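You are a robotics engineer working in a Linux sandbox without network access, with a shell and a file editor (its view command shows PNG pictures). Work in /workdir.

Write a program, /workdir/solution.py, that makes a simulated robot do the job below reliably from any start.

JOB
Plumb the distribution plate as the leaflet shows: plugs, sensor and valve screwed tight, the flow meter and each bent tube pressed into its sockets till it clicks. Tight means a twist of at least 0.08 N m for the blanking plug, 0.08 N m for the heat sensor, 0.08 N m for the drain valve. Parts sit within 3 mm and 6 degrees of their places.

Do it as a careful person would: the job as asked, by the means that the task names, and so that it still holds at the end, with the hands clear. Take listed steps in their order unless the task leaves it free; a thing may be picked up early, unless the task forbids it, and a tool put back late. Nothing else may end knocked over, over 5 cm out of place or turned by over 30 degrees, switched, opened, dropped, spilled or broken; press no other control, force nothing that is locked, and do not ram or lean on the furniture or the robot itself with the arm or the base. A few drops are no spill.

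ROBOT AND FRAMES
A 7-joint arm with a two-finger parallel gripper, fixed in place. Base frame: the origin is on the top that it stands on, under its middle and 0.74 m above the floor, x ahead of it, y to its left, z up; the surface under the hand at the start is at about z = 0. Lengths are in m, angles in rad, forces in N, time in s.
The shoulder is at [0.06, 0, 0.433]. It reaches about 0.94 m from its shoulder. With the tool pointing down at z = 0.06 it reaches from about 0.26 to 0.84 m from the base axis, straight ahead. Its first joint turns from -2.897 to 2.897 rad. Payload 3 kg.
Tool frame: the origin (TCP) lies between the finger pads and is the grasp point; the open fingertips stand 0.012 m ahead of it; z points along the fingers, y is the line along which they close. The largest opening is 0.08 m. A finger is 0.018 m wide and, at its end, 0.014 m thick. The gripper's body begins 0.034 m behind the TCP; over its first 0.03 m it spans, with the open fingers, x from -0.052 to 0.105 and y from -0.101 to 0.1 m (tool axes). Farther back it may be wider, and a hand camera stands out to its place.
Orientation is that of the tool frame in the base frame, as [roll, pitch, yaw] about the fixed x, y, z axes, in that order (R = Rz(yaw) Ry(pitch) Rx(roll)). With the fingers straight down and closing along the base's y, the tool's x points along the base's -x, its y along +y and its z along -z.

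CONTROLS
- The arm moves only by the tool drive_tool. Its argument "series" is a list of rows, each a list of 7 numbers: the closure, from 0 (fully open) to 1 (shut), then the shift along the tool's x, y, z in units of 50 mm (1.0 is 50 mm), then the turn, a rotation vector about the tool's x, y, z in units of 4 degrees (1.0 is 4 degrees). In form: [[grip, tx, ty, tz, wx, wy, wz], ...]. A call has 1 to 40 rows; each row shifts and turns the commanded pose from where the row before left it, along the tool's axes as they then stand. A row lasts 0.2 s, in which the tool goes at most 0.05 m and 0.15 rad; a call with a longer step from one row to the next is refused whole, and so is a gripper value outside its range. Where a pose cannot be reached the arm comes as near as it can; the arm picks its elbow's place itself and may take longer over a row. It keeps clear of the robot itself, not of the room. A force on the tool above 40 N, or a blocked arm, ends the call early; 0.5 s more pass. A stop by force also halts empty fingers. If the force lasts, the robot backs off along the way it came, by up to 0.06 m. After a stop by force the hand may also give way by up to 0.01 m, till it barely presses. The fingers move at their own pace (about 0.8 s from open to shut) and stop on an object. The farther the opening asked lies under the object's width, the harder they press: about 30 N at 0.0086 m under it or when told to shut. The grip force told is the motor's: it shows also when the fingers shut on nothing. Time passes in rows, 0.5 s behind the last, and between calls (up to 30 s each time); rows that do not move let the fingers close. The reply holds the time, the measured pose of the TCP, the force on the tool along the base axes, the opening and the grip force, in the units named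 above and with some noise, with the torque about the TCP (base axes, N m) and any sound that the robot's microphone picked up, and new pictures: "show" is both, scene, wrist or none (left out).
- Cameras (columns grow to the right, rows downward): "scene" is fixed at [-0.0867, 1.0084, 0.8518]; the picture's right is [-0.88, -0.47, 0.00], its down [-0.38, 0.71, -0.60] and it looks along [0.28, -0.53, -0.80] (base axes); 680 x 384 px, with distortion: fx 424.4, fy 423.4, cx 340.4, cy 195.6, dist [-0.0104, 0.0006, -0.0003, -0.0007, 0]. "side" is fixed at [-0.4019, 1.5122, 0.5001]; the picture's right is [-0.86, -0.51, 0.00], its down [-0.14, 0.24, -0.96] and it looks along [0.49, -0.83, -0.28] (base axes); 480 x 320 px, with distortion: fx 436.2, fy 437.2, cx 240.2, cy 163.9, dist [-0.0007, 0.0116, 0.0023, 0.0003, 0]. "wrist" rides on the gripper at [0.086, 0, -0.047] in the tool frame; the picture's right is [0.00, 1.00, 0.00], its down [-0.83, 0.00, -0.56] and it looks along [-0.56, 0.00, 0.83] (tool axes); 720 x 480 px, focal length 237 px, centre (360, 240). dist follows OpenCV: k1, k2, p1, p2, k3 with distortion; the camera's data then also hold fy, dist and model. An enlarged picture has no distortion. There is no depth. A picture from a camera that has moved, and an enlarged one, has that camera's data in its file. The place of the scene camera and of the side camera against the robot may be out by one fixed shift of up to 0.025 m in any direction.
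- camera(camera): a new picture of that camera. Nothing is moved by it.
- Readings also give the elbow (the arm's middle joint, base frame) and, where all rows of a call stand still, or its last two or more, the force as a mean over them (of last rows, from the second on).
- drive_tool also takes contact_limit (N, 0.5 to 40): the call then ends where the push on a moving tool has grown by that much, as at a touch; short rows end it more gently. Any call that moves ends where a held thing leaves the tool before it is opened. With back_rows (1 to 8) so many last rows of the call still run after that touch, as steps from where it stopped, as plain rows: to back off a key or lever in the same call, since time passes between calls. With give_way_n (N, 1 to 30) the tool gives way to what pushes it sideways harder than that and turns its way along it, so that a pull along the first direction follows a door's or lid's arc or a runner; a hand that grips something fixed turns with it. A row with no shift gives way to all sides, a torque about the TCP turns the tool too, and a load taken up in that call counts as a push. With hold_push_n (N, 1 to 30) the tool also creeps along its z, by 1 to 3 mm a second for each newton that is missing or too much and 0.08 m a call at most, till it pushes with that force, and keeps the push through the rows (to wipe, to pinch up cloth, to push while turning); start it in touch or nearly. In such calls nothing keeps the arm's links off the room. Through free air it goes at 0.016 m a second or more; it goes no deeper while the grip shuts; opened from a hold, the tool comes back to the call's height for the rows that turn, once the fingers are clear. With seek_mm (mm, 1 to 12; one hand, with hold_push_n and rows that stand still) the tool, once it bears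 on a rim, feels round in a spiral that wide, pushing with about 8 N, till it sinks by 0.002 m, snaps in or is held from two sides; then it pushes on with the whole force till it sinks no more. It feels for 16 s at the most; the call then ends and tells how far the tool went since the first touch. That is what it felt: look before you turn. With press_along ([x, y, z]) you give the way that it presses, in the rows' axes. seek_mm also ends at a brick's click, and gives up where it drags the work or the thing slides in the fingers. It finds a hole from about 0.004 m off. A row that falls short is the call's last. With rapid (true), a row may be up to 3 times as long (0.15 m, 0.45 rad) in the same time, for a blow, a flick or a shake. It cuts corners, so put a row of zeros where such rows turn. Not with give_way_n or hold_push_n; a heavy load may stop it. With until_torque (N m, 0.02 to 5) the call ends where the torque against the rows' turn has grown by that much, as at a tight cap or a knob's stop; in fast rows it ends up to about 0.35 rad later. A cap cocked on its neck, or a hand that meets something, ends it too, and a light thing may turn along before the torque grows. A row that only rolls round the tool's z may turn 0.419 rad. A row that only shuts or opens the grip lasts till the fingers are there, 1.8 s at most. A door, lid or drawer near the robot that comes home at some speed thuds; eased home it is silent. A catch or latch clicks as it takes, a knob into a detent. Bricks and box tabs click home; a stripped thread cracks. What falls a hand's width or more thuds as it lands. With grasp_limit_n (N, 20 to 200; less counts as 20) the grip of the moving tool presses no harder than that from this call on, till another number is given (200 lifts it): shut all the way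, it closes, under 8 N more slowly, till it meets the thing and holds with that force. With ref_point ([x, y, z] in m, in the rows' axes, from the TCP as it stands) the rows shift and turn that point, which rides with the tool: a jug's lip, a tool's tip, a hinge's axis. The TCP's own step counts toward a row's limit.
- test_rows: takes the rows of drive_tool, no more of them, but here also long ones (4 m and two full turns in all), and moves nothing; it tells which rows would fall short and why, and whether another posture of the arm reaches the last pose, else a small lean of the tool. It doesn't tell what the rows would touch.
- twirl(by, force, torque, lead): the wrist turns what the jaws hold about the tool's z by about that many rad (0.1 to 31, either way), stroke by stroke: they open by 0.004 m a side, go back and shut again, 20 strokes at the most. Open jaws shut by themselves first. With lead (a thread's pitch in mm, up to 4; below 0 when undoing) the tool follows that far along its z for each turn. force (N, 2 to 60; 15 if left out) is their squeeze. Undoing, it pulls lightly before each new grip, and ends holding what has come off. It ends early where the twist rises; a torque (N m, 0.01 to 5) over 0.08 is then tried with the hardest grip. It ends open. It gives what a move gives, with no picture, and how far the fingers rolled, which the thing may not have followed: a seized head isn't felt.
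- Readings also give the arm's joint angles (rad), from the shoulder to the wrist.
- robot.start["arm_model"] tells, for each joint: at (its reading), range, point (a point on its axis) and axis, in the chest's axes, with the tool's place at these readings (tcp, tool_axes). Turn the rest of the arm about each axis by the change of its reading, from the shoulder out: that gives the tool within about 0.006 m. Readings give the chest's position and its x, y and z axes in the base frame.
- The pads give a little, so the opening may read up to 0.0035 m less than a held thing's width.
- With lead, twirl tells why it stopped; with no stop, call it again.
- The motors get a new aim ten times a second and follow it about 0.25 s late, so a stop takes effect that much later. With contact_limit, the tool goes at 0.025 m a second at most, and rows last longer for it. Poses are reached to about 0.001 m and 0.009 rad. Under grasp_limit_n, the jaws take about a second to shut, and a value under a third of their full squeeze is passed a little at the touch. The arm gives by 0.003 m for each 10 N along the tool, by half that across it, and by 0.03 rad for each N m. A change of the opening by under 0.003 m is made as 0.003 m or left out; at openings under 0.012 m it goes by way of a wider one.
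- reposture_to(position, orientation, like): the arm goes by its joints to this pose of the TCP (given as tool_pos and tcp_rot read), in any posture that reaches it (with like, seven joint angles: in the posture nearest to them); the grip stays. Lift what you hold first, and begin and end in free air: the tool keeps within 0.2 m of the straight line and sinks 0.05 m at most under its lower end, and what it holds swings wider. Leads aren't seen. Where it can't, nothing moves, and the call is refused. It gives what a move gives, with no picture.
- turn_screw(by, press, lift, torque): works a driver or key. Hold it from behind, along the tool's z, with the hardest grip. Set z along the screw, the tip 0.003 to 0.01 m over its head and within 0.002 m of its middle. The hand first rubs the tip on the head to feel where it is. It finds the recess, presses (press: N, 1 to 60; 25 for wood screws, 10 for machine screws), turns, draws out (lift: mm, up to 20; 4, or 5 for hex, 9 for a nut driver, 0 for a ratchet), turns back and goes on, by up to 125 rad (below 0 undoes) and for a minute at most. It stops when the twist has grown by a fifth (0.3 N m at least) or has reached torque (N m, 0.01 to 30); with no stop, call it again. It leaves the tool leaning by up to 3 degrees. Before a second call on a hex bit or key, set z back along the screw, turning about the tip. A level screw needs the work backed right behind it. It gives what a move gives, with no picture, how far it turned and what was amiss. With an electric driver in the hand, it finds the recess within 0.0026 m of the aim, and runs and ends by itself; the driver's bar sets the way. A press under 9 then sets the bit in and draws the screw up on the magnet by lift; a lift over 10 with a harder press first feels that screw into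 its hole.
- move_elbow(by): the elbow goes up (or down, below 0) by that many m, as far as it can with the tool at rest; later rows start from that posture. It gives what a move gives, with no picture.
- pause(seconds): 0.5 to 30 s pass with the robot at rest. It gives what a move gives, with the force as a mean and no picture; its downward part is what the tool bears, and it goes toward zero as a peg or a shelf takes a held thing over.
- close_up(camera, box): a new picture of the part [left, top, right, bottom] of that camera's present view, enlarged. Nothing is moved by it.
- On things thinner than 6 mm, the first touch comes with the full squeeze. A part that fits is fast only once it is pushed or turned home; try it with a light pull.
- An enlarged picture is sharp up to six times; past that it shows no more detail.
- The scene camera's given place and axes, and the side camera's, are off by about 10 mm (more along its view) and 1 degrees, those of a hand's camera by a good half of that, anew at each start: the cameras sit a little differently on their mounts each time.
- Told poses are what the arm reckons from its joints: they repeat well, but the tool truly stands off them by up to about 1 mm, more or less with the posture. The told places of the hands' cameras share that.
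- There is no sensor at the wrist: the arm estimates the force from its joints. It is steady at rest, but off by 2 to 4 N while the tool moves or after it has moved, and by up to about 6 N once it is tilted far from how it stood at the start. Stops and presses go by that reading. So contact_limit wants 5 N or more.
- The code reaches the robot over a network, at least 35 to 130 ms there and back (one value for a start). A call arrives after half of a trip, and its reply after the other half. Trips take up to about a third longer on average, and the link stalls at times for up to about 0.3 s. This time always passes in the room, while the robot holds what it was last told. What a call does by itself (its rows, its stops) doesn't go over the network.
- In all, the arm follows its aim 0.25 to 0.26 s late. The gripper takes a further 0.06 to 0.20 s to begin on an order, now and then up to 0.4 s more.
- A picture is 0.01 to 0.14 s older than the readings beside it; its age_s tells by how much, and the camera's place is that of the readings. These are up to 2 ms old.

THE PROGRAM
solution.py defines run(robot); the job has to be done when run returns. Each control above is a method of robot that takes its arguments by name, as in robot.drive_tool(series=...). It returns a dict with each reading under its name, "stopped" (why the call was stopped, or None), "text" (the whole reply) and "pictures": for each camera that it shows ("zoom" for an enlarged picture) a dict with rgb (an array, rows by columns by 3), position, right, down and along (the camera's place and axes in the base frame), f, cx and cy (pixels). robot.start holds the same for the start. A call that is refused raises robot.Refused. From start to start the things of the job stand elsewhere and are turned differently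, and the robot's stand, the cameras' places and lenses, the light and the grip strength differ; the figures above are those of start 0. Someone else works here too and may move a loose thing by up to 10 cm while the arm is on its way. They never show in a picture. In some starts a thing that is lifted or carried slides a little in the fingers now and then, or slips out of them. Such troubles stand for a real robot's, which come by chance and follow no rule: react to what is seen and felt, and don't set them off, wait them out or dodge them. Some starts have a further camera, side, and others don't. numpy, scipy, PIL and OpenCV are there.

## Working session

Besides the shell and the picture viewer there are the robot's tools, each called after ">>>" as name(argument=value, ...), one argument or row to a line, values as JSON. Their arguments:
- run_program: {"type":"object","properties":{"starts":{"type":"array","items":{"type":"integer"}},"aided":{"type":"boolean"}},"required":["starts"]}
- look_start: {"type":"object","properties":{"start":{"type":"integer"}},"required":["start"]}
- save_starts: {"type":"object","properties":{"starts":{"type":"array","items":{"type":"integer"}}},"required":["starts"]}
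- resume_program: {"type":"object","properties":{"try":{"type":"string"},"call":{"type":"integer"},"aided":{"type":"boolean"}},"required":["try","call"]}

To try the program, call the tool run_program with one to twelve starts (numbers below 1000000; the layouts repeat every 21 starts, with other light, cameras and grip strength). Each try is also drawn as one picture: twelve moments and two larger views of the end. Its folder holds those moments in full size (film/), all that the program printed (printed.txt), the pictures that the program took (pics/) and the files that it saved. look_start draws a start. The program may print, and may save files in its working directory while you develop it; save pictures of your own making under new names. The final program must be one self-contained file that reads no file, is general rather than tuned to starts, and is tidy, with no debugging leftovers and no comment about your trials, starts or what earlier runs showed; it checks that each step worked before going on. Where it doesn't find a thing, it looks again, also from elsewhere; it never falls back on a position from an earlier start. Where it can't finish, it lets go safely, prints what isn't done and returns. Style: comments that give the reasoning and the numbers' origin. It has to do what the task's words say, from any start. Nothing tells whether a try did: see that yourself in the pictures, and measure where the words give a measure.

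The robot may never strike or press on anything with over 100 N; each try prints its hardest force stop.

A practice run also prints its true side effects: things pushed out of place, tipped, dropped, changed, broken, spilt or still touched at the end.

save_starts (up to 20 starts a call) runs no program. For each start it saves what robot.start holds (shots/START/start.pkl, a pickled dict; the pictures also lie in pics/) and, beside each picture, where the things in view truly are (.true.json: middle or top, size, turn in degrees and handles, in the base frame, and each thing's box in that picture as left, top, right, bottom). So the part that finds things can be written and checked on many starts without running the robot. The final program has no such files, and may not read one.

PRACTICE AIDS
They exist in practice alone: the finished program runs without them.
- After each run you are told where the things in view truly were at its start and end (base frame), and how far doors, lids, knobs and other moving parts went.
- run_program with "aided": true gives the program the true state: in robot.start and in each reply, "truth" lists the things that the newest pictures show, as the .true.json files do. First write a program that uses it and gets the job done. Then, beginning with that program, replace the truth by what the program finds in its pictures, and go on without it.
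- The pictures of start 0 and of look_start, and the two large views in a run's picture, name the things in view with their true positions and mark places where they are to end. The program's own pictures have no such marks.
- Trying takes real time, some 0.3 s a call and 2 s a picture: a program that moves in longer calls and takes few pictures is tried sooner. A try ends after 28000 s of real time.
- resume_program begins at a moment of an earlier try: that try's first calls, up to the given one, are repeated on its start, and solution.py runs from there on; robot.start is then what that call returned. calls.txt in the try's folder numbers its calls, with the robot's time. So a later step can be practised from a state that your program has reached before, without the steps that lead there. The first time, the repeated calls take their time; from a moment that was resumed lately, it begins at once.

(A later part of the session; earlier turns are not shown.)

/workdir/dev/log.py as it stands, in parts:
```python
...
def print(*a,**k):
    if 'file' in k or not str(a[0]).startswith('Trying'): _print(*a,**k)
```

>>> run_program(
  starts=[77,85,58,59,60,61,62,66,67,71,72,84],
)

```text
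start 77: the program ran to its end; ended at 1868 s after 992 calls; force stops 0; side effects: none; picture: runs/052_start77/film.png
truly, at the start (base frame, m): blanking plug middle [0.41, -0.111, 0.008], turned 150.0 degrees; blanking plug middle [0.039, -0.432, 0.008], turned 3.0 degrees; blanking plug middle [0.261, -0.135, 0.008], turned 31.0 degrees; heat sensor middle [0.13, -0.19, 0.02], turned 0.0 degrees; drain valve middle [0.126, -0.508, 0.019], turned 21.0 degrees; flow meter middle [0.133, -0.461, 0.014], turned -47.0 degrees; red bent tube middle [0.431, -0.038, 0.025], turned -166.0 degrees; white bent tube middle [0.482, -0.414, 0.026], turned -19.0 degrees; blue bent tube middle [0.594, -0.402, 0.025], turned -47.0 degrees; gold bent tube middle [0.709, -0.272, 0.041], turned -117.0 degrees; green bent tube middle [0.757, -0.281, 0.04], turned -108.0 degrees; orange bent tube middle [0.124, -0.316, 0.051], turned -180.0 degrees; silver bent tube middle [0.804, -0.281, 0.052], turned -56.0 degrees
truly, at the end (base frame, m): blanking plug middle [0.33, -0.345, 0.037], turned -130.0 degrees; blanking plug middle [0.43, -0.195, 0.037], turned 61.0 degrees; blanking plug middle [0.58, -0.195, 0.037], turned -57.0 degrees; heat sensor middle [0.48, -0.195, 0.043], turned -96.0 degrees; drain valve middle [0.33, -0.195, 0.048], turned -62.0 degrees; flow meter middle [0.405, -0.345, 0.049], turned 180.0 degrees; red bent tube middle [0.555, -0.345, 0.053], turned -180.0 degrees; white bent tube middle [0.505, -0.27, 0.054], turned 0.0 degrees; blue bent tube middle [0.38, -0.245, 0.053], turned -180.0 degrees; gold bent tube middle [0.381, -0.269, 0.065], turned 0.0 degrees; green bent tube middle [0.506, -0.269, 0.065], turned 0.0 degrees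; orange bent tube middle [0.554, -0.246, 0.075], turned 180.0 degrees; silver bent tube middle [0.406, -0.296, 0.076], turned 0.0 degrees; leaflet middle [0.459, -0.584, 0.133], turned -180.0 degrees
All parts are fitted.

start 85: the program ran to its end; ended at 1948 s after 1022 calls; force stops 0; side effects: none; picture: runs/052_start85/film.png
truly, at the start (base frame, m): blanking plug middle [0.101, 0.494, 0.008], turned 131.0 degrees; blanking plug middle [0.451, 0.322, 0.008], turned -56.0 degrees; blanking plug middle [0.05, 0.39, 0.008], turned 41.0 degrees; heat sensor middle [0.449, 0.27, 0.014], turned -168.0 degrees; drain valve middle [0.226, 0.284, 0.019], turned -118.0 degrees; flow meter middle [0.439, 0.13, 0.022], turned 166.0 degrees; red bent tube middle [0.31, 0.25, 0.029], turned 0.0 degrees; white bent tube middle [0.3, 0.2, 0.03], turned -45.0 degrees; blue bent tube middle [0.422, 0.57, 0.025], turned -7.0 degrees; gold bent tube middle [0.195, 0.596, 0.037], turned -171.0 degrees; green bent tube middle [0.28, 0.757, 0.04], turned -18.0 degrees; orange bent tube middle [0.316, 0.124, 0.051], turned -90.0 degrees; silver bent tube middle [0.281, 0.804, 0.052], turned 34.0 degrees
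truly, at the end (base frame, m): blanking plug middle [0.345, 0.33, 0.037], turned -59.0 degrees; blanking plug middle [0.195, 0.43, 0.037], turned 21.0 degrees; blanking plug middle [0.195, 0.58, 0.037], turned 56.0 degrees; heat sensor middle [0.195, 0.48, 0.043], turned -72.0 degrees; drain valve middle [0.195, 0.33, 0.048], turned 171.0 degrees; flow meter middle [0.345, 0.405, 0.049], turned 90.0 degrees; red bent tube middle [0.345, 0.555, 0.053], turned 90.0 degrees; white bent tube middle [0.27, 0.505, 0.054], turned 90.0 degrees; blue bent tube middle [0.245, 0.38, 0.053], turned -90.0 degrees; gold bent tube middle [0.271, 0.379, 0.065], turned -90.0 degrees; green bent tube middle [0.269, 0.506, 0.065], turned 90.0 degrees; orange bent tube middle [0.246, 0.554, 0.075], turned -90.0 degrees; silver bent tube middle [0.294, 0.404, 0.076], turned -90.0 degrees; leaflet middle [0.578, 0.467, 0.133], turned -89.0 degrees
All parts are fitted.

start 58: the program ran to its end; ended at 1954 s after 1044 calls; force stops 0; side effects: none; picture: runs/052_start58/film.png
truly, at the start (base frame, m): blanking plug middle [0.118, -0.54, 0.008], turned -102.0 degrees; blanking plug middle [0.223, -0.132, 0.008], turned 101.0 degrees; blanking plug middle [0.142, -0.417, 0.008], turned 74.0 degrees; heat sensor middle [0.445, -0.093, 0.014], turned -37.0 degrees; drain valve middle [0.09, -0.19, 0.024], turned 0.0 degrees; flow meter middle [0.511, -0.439, 0.021], turned -172.0 degrees; red bent tube middle [0.428, -0.429, 0.025], turned 100.0 degrees; white bent tube middle [0.2, -0.3, 0.03], turned -135.0 degrees; blue bent tube middle [0.66, -0.28, 0.029], turned 180.0 degrees; gold bent tube middle [0.709, -0.272, 0.041], turned -117.0 degrees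; green bent tube middle [0.757, -0.281, 0.04], turned -108.0 degrees; orange bent tube middle [0.124, -0.316, 0.051], turned -180.0 degrees; silver bent tube middle [0.804, -0.281, 0.052], turned -56.0 degrees; leaflet middle [0.456, -0.577, 0.133], turned -180.0 degrees
truly, at the end (base frame, m): blanking plug middle [0.33, -0.345, 0.037], turned -10.0 degrees; blanking plug middle [0.43, -0.195, 0.037], turned -54.0 degrees; blanking plug middle [0.58, -0.195, 0.037], turned 100.0 degrees; heat sensor middle [0.48, -0.195, 0.043], turned 107.0 degrees; drain valve middle [0.33, -0.195, 0.048], turned -149.0 degrees; flow meter middle [0.405, -0.345, 0.049], turned 0.0 degrees; red bent tube middle [0.555, -0.345, 0.053], turned -180.0 degrees; white bent tube middle [0.505, -0.27, 0.054], turned -180.0 degrees; blue bent tube middle [0.38, -0.245, 0.053], turned 0.0 degrees; gold bent tube middle [0.379, -0.271, 0.065], turned -180.0 degrees; green bent tube middle [0.504, -0.271, 0.065], turned -180.0 degrees; orange bent tube middle [0.554, -0.246, 0.075], turned 180.0 degrees; silver bent tube middle [0.404, -0.294, 0.076], turned -180.0 degrees; leaflet middle [0.456, -0.577, 0.133], turned -180.0 degrees
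Trying again, since the heat sensor has been moved.
Trying again, since the heat sensor is not where it was.
All parts are fitted.

start 59: the program ran to its end; ended at 1923 s after 1012 calls; force stops 0; side effects: none; picture: runs/052_start59/film.png
truly, at the start (base frame, m): blanking plug middle [0.031, -0.223, 0.008], turned -83.0 degrees; blanking plug middle [0.208, -0.445, 0.008], turned -153.0 degrees; blanking plug middle [0.276, -0.113, 0.008], turned -89.0 degrees; heat sensor middle [0.439, -0.111, 0.014], turned -99.0 degrees; drain valve middle [0.311, -0.055, 0.019], turned 16.0 degrees; flow meter middle [0.292, -0.426, 0.014], turned 40.0 degrees; red bent tube middle [0.25, -0.31, 0.029], turned -90.0 degrees; white bent tube middle [0.413, -0.416, 0.026], turned -62.0 degrees; blue bent tube middle [0.66, -0.28, 0.029], turned 180.0 degrees; gold bent tube middle [0.709, -0.272, 0.041], turned -117.0 degrees; green bent tube middle [0.757, -0.281, 0.04], turned -108.0 degrees; orange bent tube middle [0.124, -0.316, 0.051], turned -180.0 degrees; silver bent tube middle [0.804, -0.281, 0.052], turned -56.0 degrees
truly, at the end (base frame, m): blanking plug middle [0.33, -0.345, 0.037], turned -85.0 degrees; blanking plug middle [0.43, -0.195, 0.037], turned -78.0 degrees; blanking plug middle [0.58, -0.195, 0.037], turned 108.0 degrees; heat sensor middle [0.48, -0.195, 0.043], turned -26.0 degrees; drain valve middle [0.33, -0.195, 0.048], turned -112.0 degrees; flow meter middle [0.405, -0.345, 0.049], turned 180.0 degrees; red bent tube middle [0.555, -0.345, 0.053], turned -180.0 degrees; white bent tube middle [0.505, -0.27, 0.054], turned 0.0 degrees; blue bent tube middle [0.38, -0.245, 0.053], turned -180.0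 degrees; gold bent tube middle [0.381, -0.269, 0.065], turned 0.0 degrees; green bent tube middle [0.506, -0.269, 0.065], turned 0.0 degrees; orange bent tube middle [0.554, -0.246, 0.075], turned -180.0 degrees; silver bent tube middle [0.404, -0.294, 0.076], turned 180.0 degrees; leaflet middle [0.455, -0.574, 0.133], turned 180.0 degrees
All parts are fitted.

start 60: the program ran to its end; ended at 1974 s after 1073 calls; force stops 1, the hardest at 40 N; side effects: none; picture: runs/052_start60/film.png
truly, at the start (base frame, m): blanking plug middle [0.109, 0.327, 0.008], turned 91.0 degrees; blanking plug middle [0.277, 0.027, 0.008], turned -138.0 degrees; blanking plug middle [0.15, 0.25, 0.008], turned -20.0 degrees; heat sensor middle [0.486, 0.09, 0.014], turned -32.0 degrees; drain valve middle [0.226, 0.194, 0.019], turned -11.0 degrees; flow meter middle [0.447, 0.196, 0.021], turned -27.0 degrees; red bent tube middle [0.403, 0.402, 0.025], turned -135.0 degrees; white bent tube middle [0.3, 0.2, 0.03], turned -45.0 degrees; blue bent tube middle [0.141, 0.605, 0.028], turned 108.0 degrees; gold bent tube middle [0.272, 0.709, 0.041], turned -27.0 degrees; green bent tube middle [0.281, 0.757, 0.04], turned -18.0 degrees; orange bent tube middle [0.316, 0.124, 0.051], turned -90.0 degrees; silver bent tube middle [0.281, 0.804, 0.052], turned 34.0 degrees; leaflet middle [0.569, 0.5, 0.133], turned -87.0 degrees
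truly, at the end (base frame, m): blanking plug middle [0.195, 0.43, 0.037], turned -41.0 degrees; blanking plug middle [0.195, 0.58, 0.037], turned -53.0 degrees; blanking plug middle [0.345, 0.33, 0.037], turned 79.0 degrees; heat sensor middle [0.195, 0.48, 0.043], turned 48.0 degrees; drain valve middle [0.195, 0.33, 0.048], turned 64.0 degrees; flow meter middle [0.345, 0.405, 0.049], turned -90.0 degrees; red bent tube middle [0.345, 0.555, 0.053], turned 90.0 degrees; white bent tube middle [0.27, 0.505, 0.054], turned -90.0 degrees; blue bent tube middle [0.245, 0.38, 0.053], turned 90.0 degrees; gold bent tube middle [0.269, 0.381, 0.065], turned 90.0 degrees; green bent tube middle [0.271, 0.504, 0.065], turned -90.0 degrees; orange bent tube middle [0.246, 0.554, 0.075], turned -90.0 degrees; silver bent tube middle [0.296, 0.406, 0.076], turned 90.0 degrees; leaflet middle [0.569, 0.5, 0.133], turned -87.0 degrees
Trying again, since the arm was stopped: stopped in row 3: the force on the tool passed its limit at 40 N (the readings are from after the stop); the commanded pose is now the measured one.
All parts are fitted.

start 61: the program ran to its end; ended at 2003 s after 1079 calls; force stops 0; side effects: none; picture: runs/052_start61/film.png
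truly, at the start (base frame, m): blanking plug middle [0.41, 0.456, 0.008], turned 160.0 degrees; blanking plug middle [0.295, 0.284, 0.008], turned -104.0 degrees; blanking plug middle [0.19, 0.17, 0.013], turned 90.0 degrees; heat sensor middle [0.457, 0.19, 0.014], turned -173.0 degrees; drain valve middle [0.41, 0.283, 0.019], turned -156.0 degrees; flow meter middle [0.149, 0.365, 0.021], turned 83.0 degrees; red bent tube middle [0.053, 0.38, 0.025], turned 10.0 degrees; white bent tube middle [0.3, 0.2, 0.03], turned -45.0 degrees; blue bent tube middle [0.28, 0.66, 0.029], turned -90.0 degrees; gold bent tube middle [0.189, 0.593, 0.037], turned -173.0 degrees; green bent tube middle [0.28, 0.757, 0.04], turned -18.0 degrees; orange bent tube middle [0.316, 0.124, 0.051], turned -90.0 degrees; silver bent tube middle [0.281, 0.804, 0.052], turned 34.0 degrees
truly, at the end (base frame, m): blanking plug middle [0.195, 0.43, 0.037], turned 88.0 degrees; blanking plug middle [0.345, 0.33, 0.037], turned -134.0 degrees; blanking plug middle [0.195, 0.58, 0.037], turned -144.0 degrees; heat sensor middle [0.195, 0.48, 0.043], turned -118.0 degrees; drain valve middle [0.195, 0.33, 0.048], turned -42.0 degrees; flow meter middle [0.345, 0.405, 0.049], turned 90.0 degrees; red bent tube middle [0.345, 0.555, 0.053], turned -90.0 degrees; white bent tube middle [0.27, 0.505, 0.054], turned -90.0 degrees; blue bent tube middle [0.245, 0.38, 0.053], turned 90.0 degrees; gold bent tube middle [0.271, 0.379, 0.065], turned -90.0 degrees; green bent tube middle [0.269, 0.506, 0.065], turned 90.0 degrees; orange bent tube middle [0.246, 0.554, 0.075], turned -90.0 degrees; silver bent tube middle [0.294, 0.404, 0.076], turned -90.0 degrees; leaflet middle [0.558, 0.457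, 0.133], turned -94.0 degrees
All parts are fitted.

start 62: the program ran to its end; ended at 1912 s after 1023 calls; force stops 0; side effects: none; picture: runs/052_start62/film.png
truly, at the start (base frame, m): blanking plug middle [0.338, 0.239, 0.008], turned 9.0 degrees; blanking plug middle [0.25, 0.19, 0.008], turned 178.0 degrees; blanking plug middle [0.371, 0.031, 0.008], turned 66.0 degrees; heat sensor middle [0.278, -0.249, 0.014], turned -103.0 degrees; drain valve middle [0.478, -0.234, 0.019], turned 113.0 degrees; flow meter middle [0.633, 0.026, 0.021], turned 88.0 degrees; red bent tube middle [0.517, -0.208, 0.025], turned -50.0 degrees; white bent tube middle [0.354, -0.071, 0.03], turned -90.0 degrees; blue bent tube middle [0.665, 0.269, 0.029], turned -135.0 degrees; gold bent tube middle [0.694, 0.308, 0.041], turned -72.0 degrees; green bent tube middle [0.734, 0.336, 0.04], turned -63.0 degrees; orange bent tube middle [0.311, -0.136, 0.051], turned -135.0 degrees; silver bent tube middle [0.767, 0.369, 0.052], turned -11.0 degrees
truly, at the end (base frame, m): blanking plug middle [0.442, 0.166, 0.037], turned -126.0 degrees; blanking plug middle [0.548, 0.272, 0.037], turned -60.0 degrees; blanking plug middle [0.477, -0.011, 0.037], turned 108.0 degrees; heat sensor middle [0.477, 0.201, 0.043], turned -76.0 degrees; drain valve middle [0.371, 0.095, 0.048], turned -38.0 degrees; flow meter middle [0.53, 0.042, 0.049], turned -135.0 degrees; red bent tube middle [0.636, 0.148, 0.053], turned 46.0 degrees; white bent tube middle [0.548, 0.166, 0.054], turned 45.0 degrees; blue bent tube middle [0.442, 0.095, 0.053], turned -135.0 degrees; gold bent tube middle [0.46, 0.079, 0.065], turned 45.0 degrees; green bent tube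 middle [0.548, 0.168, 0.065], turned 45.0 degrees; orange bent tube middle [0.566, 0.218, 0.075], turned -135.0 degrees; silver bent tube middle [0.496, 0.078, 0.076], turned 45.0 degrees; leaflet middle [0.727, -0.084, 0.133], turned -135.0 degrees
Trying again, since the blue tube is not in the fingers.
All parts are fitted.

start 66: the program ran to its end; ended at 1874 s after 1036 calls; force stops 0; side effects: none; picture: runs/052_start66/film.png
truly, at the start (base frame, m): blanking plug middle [0.483, 0.181, 0.008], turned -37.0 degrees; blanking plug middle [0.111, 0.326, 0.008], turned -39.0 degrees; blanking plug middle [0.19, 0.17, 0.013], turned 90.0 degrees; heat sensor middle [0.407, 0.32, 0.014], turned 39.0 degrees; drain valve middle [0.127, 0.477, 0.019], turned 87.0 degrees; flow meter middle [0.453, 0.049, 0.021], turned -141.0 degrees; red bent tube middle [0.242, 0.261, 0.025], turned 75.0 degrees; white bent tube middle [0.404, 0.402, 0.026], turned 62.0 degrees; blue bent tube middle [0.28, 0.66, 0.029], turned -90.0 degrees; gold bent tube middle [0.272, 0.709, 0.041], turned -27.0 degrees; green bent tube middle [0.28, 0.757, 0.04], turned -18.0 degrees; orange bent tube middle [0.316, 0.124, 0.051], turned -90.0 degrees; silver bent tube middle [0.281, 0.804, 0.052], turned 34.0 degrees; leaflet middle [0.576, 0.444, 0.133], turned -91.0 degrees
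truly, at the end (base frame, m): blanking plug middle [0.195, 0.43, 0.037], turned -128.0 degrees; blanking plug middle [0.195, 0.58, 0.037], turned -113.0 degrees; blanking plug middle [0.345, 0.33, 0.037], turned 137.0 degrees; heat sensor middle [0.195, 0.48, 0.043], turned 174.0 degrees; drain valve middle [0.195, 0.33, 0.048], turned 154.0 degrees; flow meter middle [0.345, 0.405, 0.049], turned -90.0 degrees; red bent tube middle [0.345, 0.555, 0.053], turned 90.0 degrees; white bent tube middle [0.27, 0.505, 0.054], turned 90.0 degrees; blue bent tube middle [0.245, 0.38, 0.053], turned 90.0 degrees; gold bent tube middle [0.269, 0.381, 0.065], turned 90.0 degrees; green bent tube middle [0.269, 0.506, 0.065], turned 90.0 degrees; orange bent tube middle [0.246, 0.554, 0.075], turned -90.0 degrees; silver bent tube middle [0.294, 0.404, 0.076], turned -90.0 degrees; leaflet middle [0.576, 0.444, 0.133], turned -91.0 degrees
Trying again, since the flow meter has been moved.
All parts are fitted.

start 67: the program ran to its end; ended at 2020 s after 1085 calls; force stops 0; side effects: none; picture: runs/052_start67/film.png
truly, at the start (base frame, m): blanking plug middle [0.406, 0.299, 0.008], turned 88.0 degrees; blanking plug middle [0.085, 0.408, 0.008], turned 18.0 degrees; blanking plug middle [0.443, 0.149, 0.008], turned -84.0 degrees; heat sensor middle [0.458, 0.113, 0.014], turned 0.0 degrees; drain valve middle [0.19, -0.01, 0.024], turned 90.0 degrees; flow meter middle [0.427, 0.374, 0.021], turned 153.0 degrees; red bent tube middle [0.126, 0.297, 0.025], turned -72.0 degrees; white bent tube middle [0.403, 0.23, 0.026], turned -174.0 degrees; blue bent tube middle [0.259, 0.517, 0.028], turned -88.0 degrees; gold bent tube middle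 [0.272, 0.609, 0.041], turned -27.0 degrees; green bent tube middle [0.281, 0.657, 0.04], turned -18.0 degrees; orange bent tube middle [0.316, 0.024, 0.051], turned -90.0 degrees; silver bent tube middle [0.281, 0.704, 0.052], turned 34.0 degrees; leaflet middle [0.581, 0.366, 0.133], turned -90.0 degrees
truly, at the end (base frame, m): blanking plug middle [0.345, 0.23, 0.037], turned -48.0 degrees; blanking plug middle [0.195, 0.33, 0.037], turned -72.0 degrees; blanking plug middle [0.195, 0.48, 0.037], turned -173.0 degrees; heat sensor middle [0.195, 0.38, 0.043], turned 47.0 degrees; drain valve middle [0.195, 0.23, 0.048], turned 96.0 degrees; flow meter middle [0.345, 0.305, 0.049], turned -90.0 degrees; red bent tube middle [0.345, 0.455, 0.053], turned 90.0 degrees; white bent tube middle [0.27, 0.405, 0.054], turned -90.0 degrees; blue bent tube middle [0.245, 0.28, 0.053], turned -90.0 degrees; gold bent tube middle [0.269, 0.281, 0.065], turned 90.0 degrees; green bent tube middle [0.269, 0.406, 0.065], turned 90.0 degrees; orange bent tube middle [0.246, 0.454, 0.075], turned -90.0 degrees; silver bent tube middle [0.296, 0.306, 0.076], turned 90.0 degrees; leaflet middle [0.581, 0.366, 0.133], turned -90.0 degrees
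All parts are fitted.

start 71: the program ran to its end; ended at 1879 s after 1089 calls; force stops 0; side effects: blank plug on the floor; picture: runs/052_start71/film.png
truly, at the start (base frame, m): blanking plug middle [0.323, 0.077, 0.01], turned -158.0 degrees; blanking plug middle [0.392, 0.015, 0.008], turned 172.0 degrees; blanking plug middle [0.363, -0.257, 0.008], turned 29.0 degrees; heat sensor middle [0.248, -0.204, 0.014], turned 100.0 degrees; drain valve middle [0.246, 0.127, 0.019], turned -173.0 degrees; flow meter middle [0.455, -0.189, 0.021], turned -144.0 degrees; red bent tube middle [0.52, -0.058, 0.025], turned 63.0 degrees; white bent tube middle [0.383, 0.201, 0.026], turned -23.0 degrees; blue bent tube middle [0.665, 0.269, 0.029], turned -135.0 degrees; gold bent tube middle [0.694, 0.308, 0.041], turned -72.0 degrees; green bent tube middle [0.734, 0.336, 0.04], turned -63.0 degrees; orange bent tube middle [0.311, -0.136, 0.051], turned -135.0 degrees; silver bent tube middle [0.767, 0.369, 0.052], turned -11.0 degrees; leaflet middle [0.728, -0.079, 0.133], turned -135.0 degrees
truly, at the end (base frame, m): blanking plug middle [-1.633, -1.16, -0.73], turned 41.0 degrees; blanking plug middle [0.442, 0.166, 0.037], turned -86.0 degrees; blanking plug middle [0.548, 0.272, 0.037], turned 135.0 degrees; heat sensor middle [0.248, -0.204, 0.014], turned 100.0 degrees; drain valve middle [0.225, 0.153, 0.011], turned -142.0 degrees; flow meter middle [0.455, -0.189, 0.021], turned -144.0 degrees; red bent tube middle [0.52, -0.058, 0.025], turned 63.0 degrees; white bent tube middle [0.483, 0.471, 0.026], turned 135.0 degrees; blue bent tube middle [0.665, 0.269, 0.029], turned -135.0 degrees; gold bent tube middle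 [0.694, 0.308, 0.041], turned -72.0 degrees; green bent tube middle [0.734, 0.336, 0.04], turned -63.0 degrees; orange bent tube middle [0.311, -0.136, 0.051], turned -135.0 degrees; silver bent tube middle [0.767, 0.369, 0.052], turned -11.0 degrees; leaflet middle [0.728, -0.079, 0.133], turned -135.0 degrees
Trying again, since the blanking plug sits askew in the fingers.
Trying again, since the blanking plug is not in the fingers.
Trying again, since the blanking plug is not where it was.
Trying again, since the blanking plug is not in the fingers.
Trying again, since the blanking plug is not in the fingers.
Trying again, since the blanking plug is not where it was.
Trying again, since the blanking plug is not in the fingers.
Trying again, since the blanking plug is not in the fingers.
Trying again, since the blanking plug is not in the fingers.
Trying again, since the blanking plug is not in the fingers.
Trying again, since the blanking plug is not in the fingers.
Trying again, since the blanking plug is not where it was.
Trying again, since the blanking plug is not where it was.
Trying again, since the fingers did not close squarely on the blanking plug.
Trying again, since the blanking plug has been moved.
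Trying again, since the blanking plug is not where it was.
Trying again, since the blanking plug is not in the fingers.
Trying again, since the blanking plug is not in the fingers.
Trying again, since the blanking plug is not where it was.
Trying again, since the blanking plug is not where it was.
Not done: blanking plug, drain valve, heat sensor, flow meter, blue tube, white tube, red tube, green tube, gold tube, silver tube, orange tube.

start 72: the program ran to its end; ended at 2058 s after 1108 calls; force stops 0; side effects: none; picture: runs/052_start72/film.png
truly, at the start (base frame, m): blanking plug middle [0.106, 0.465, 0.008], turned 31.0 degrees; blanking plug middle [0.393, 0.292, 0.008], turned 120.0 degrees; blanking plug middle [0.319, 0.023, 0.008], turned 60.0 degrees; heat sensor middle [0.143, 0.337, 0.014], turned -141.0 degrees; drain valve middle [0.469, 0.199, 0.019], turned -130.0 degrees; flow meter middle [0.452, 0.099, 0.014], turned -102.0 degrees; red bent tube middle [0.436, 0.31, 0.025], turned -105.0 degrees; white bent tube middle [0.3, 0.2, 0.03], turned -45.0 degrees; blue bent tube middle [0.414, 0.492, 0.025], turned -36.0 degrees; gold bent tube middle [0.161, 0.583, 0.04], turned -163.0 degrees; green bent tube middle [0.28, 0.757, 0.04], turned -18.0 degrees; orange bent tube middle [0.316, 0.124, 0.051], turned -90.0 degrees; silver bent tube middle [0.281, 0.804, 0.052], turned 34.0 degrees; leaflet middle [0.574, 0.455, 0.133], turned -90.0 degrees
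truly, at the end (base frame, m): blanking plug middle [0.195, 0.58, 0.037], turned 169.0 degrees; blanking plug middle [0.195, 0.43, 0.037], turned 123.0 degrees; blanking plug middle [0.345, 0.33, 0.037], turned 62.0 degrees; heat sensor middle [0.195, 0.48, 0.043], turned 132.0 degrees; drain valve middle [0.195, 0.33, 0.048], turned 79.0 degrees; flow meter middle [0.345, 0.405, 0.049], turned 90.0 degrees; red bent tube middle [0.345, 0.555, 0.053], turned 90.0 degrees; white bent tube middle [0.27, 0.505, 0.054], turned -90.0 degrees; blue bent tube middle [0.245, 0.38, 0.053], turned 90.0 degrees; gold bent tube middle [0.269, 0.381, 0.065], turned 90.0 degrees; green bent tube middle [0.269, 0.506, 0.065], turned 90.0 degrees; orange bent tube middle [0.246, 0.554, 0.075], turned -90.0 degrees; silver bent tube middle [0.294, 0.404, 0.076], turned -90.0 degrees; leaflet middle [0.574, 0.455, 0.133], turned -90.0 degrees
All parts are fitted.

start 84: the program ran to its end; ended at 2575 s after 1431 calls; force stops 0; side effects: none; picture: runs/052_start84/film.png
truly, at the start (base frame, m): blanking plug middle [0.449, 0.419, 0.008], turned -161.0 degrees; blanking plug middle [0.448, 0.339, 0.008], turned -145.0 degrees; blanking plug middle [0.352, 0.007, 0.008], turned 16.0 degrees; heat sensor middle [0.224, 0.291, 0.014], turned 17.0 degrees; drain valve middle [0.19, 0.09, 0.024], turned 90.0 degrees; flow meter middle [0.453, 0.231, 0.014], turned 86.0 degrees; red bent tube middle [0.478, 0.153, 0.025], turned -45.0 degrees; white bent tube middle [0.054, 0.312, 0.026], turned 137.0 degrees; blue bent tube middle [0.444, 0.556, 0.025], turned -9.0 degrees; gold bent tube middle [0.169, 0.599, 0.037], turned 1.0 degrees; green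 bent tube middle [0.28, 0.757, 0.04], turned -18.0 degrees; orange bent tube middle [0.316, 0.124, 0.051], turned -90.0 degrees; silver bent tube middle [0.281, 0.804, 0.052], turned 34.0 degrees; leaflet middle [0.583, 0.418, 0.133], turned -90.0 degrees
truly, at the end (base frame, m): blanking plug middle [0.345, 0.33, 0.037], turned -15.0 degrees; blanking plug middle [0.195, 0.58, 0.037], turned -43.0 degrees; blanking plug middle [0.195, 0.43, 0.037], turned 55.0 degrees; heat sensor middle [0.195, 0.48, 0.043], turned 2.0 degrees; drain valve middle [0.195, 0.33, 0.048], turned 97.0 degrees; flow meter middle [0.345, 0.405, 0.049], turned -90.0 degrees; red bent tube middle [0.345, 0.555, 0.053], turned -90.0 degrees; white bent tube middle [0.27, 0.505, 0.054], turned 90.0 degrees; blue bent tube middle [0.245, 0.38, 0.053], turned -90.0 degrees; gold bent tube middle [0.269, 0.381, 0.065], turned 90.0 degrees; green bent tube middle [0.269, 0.506, 0.065], turned 90.0 degrees; orange bent tube middle [0.246, 0.554, 0.075], turned -90.0 degrees; silver bent tube middle [0.294, 0.404, 0.076], turned -90.0 degrees; leaflet middle [0.583, 0.418, 0.133], turned -90.0 degrees
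Trying again, since the blanking plug is not in the fingers.
Trying again, since the blanking plug did not come tight.
Trying again, since the blanking plug is not in the fingers.
Trying again, since the white tube did not click.
All parts are fitted.
```

```bash
cd /workdir && cmp solution.py dev/keep/solution_v5.py && echo same && python3 -c "import ast;ast.parse(open('solution.py').read());print('parses')" && wc -l solution.py && grep -nE "open\(|truth|pickle|np\.load|imread|imwrite" solution.py | head
```

```text
same
parses
2589 solution.py
```

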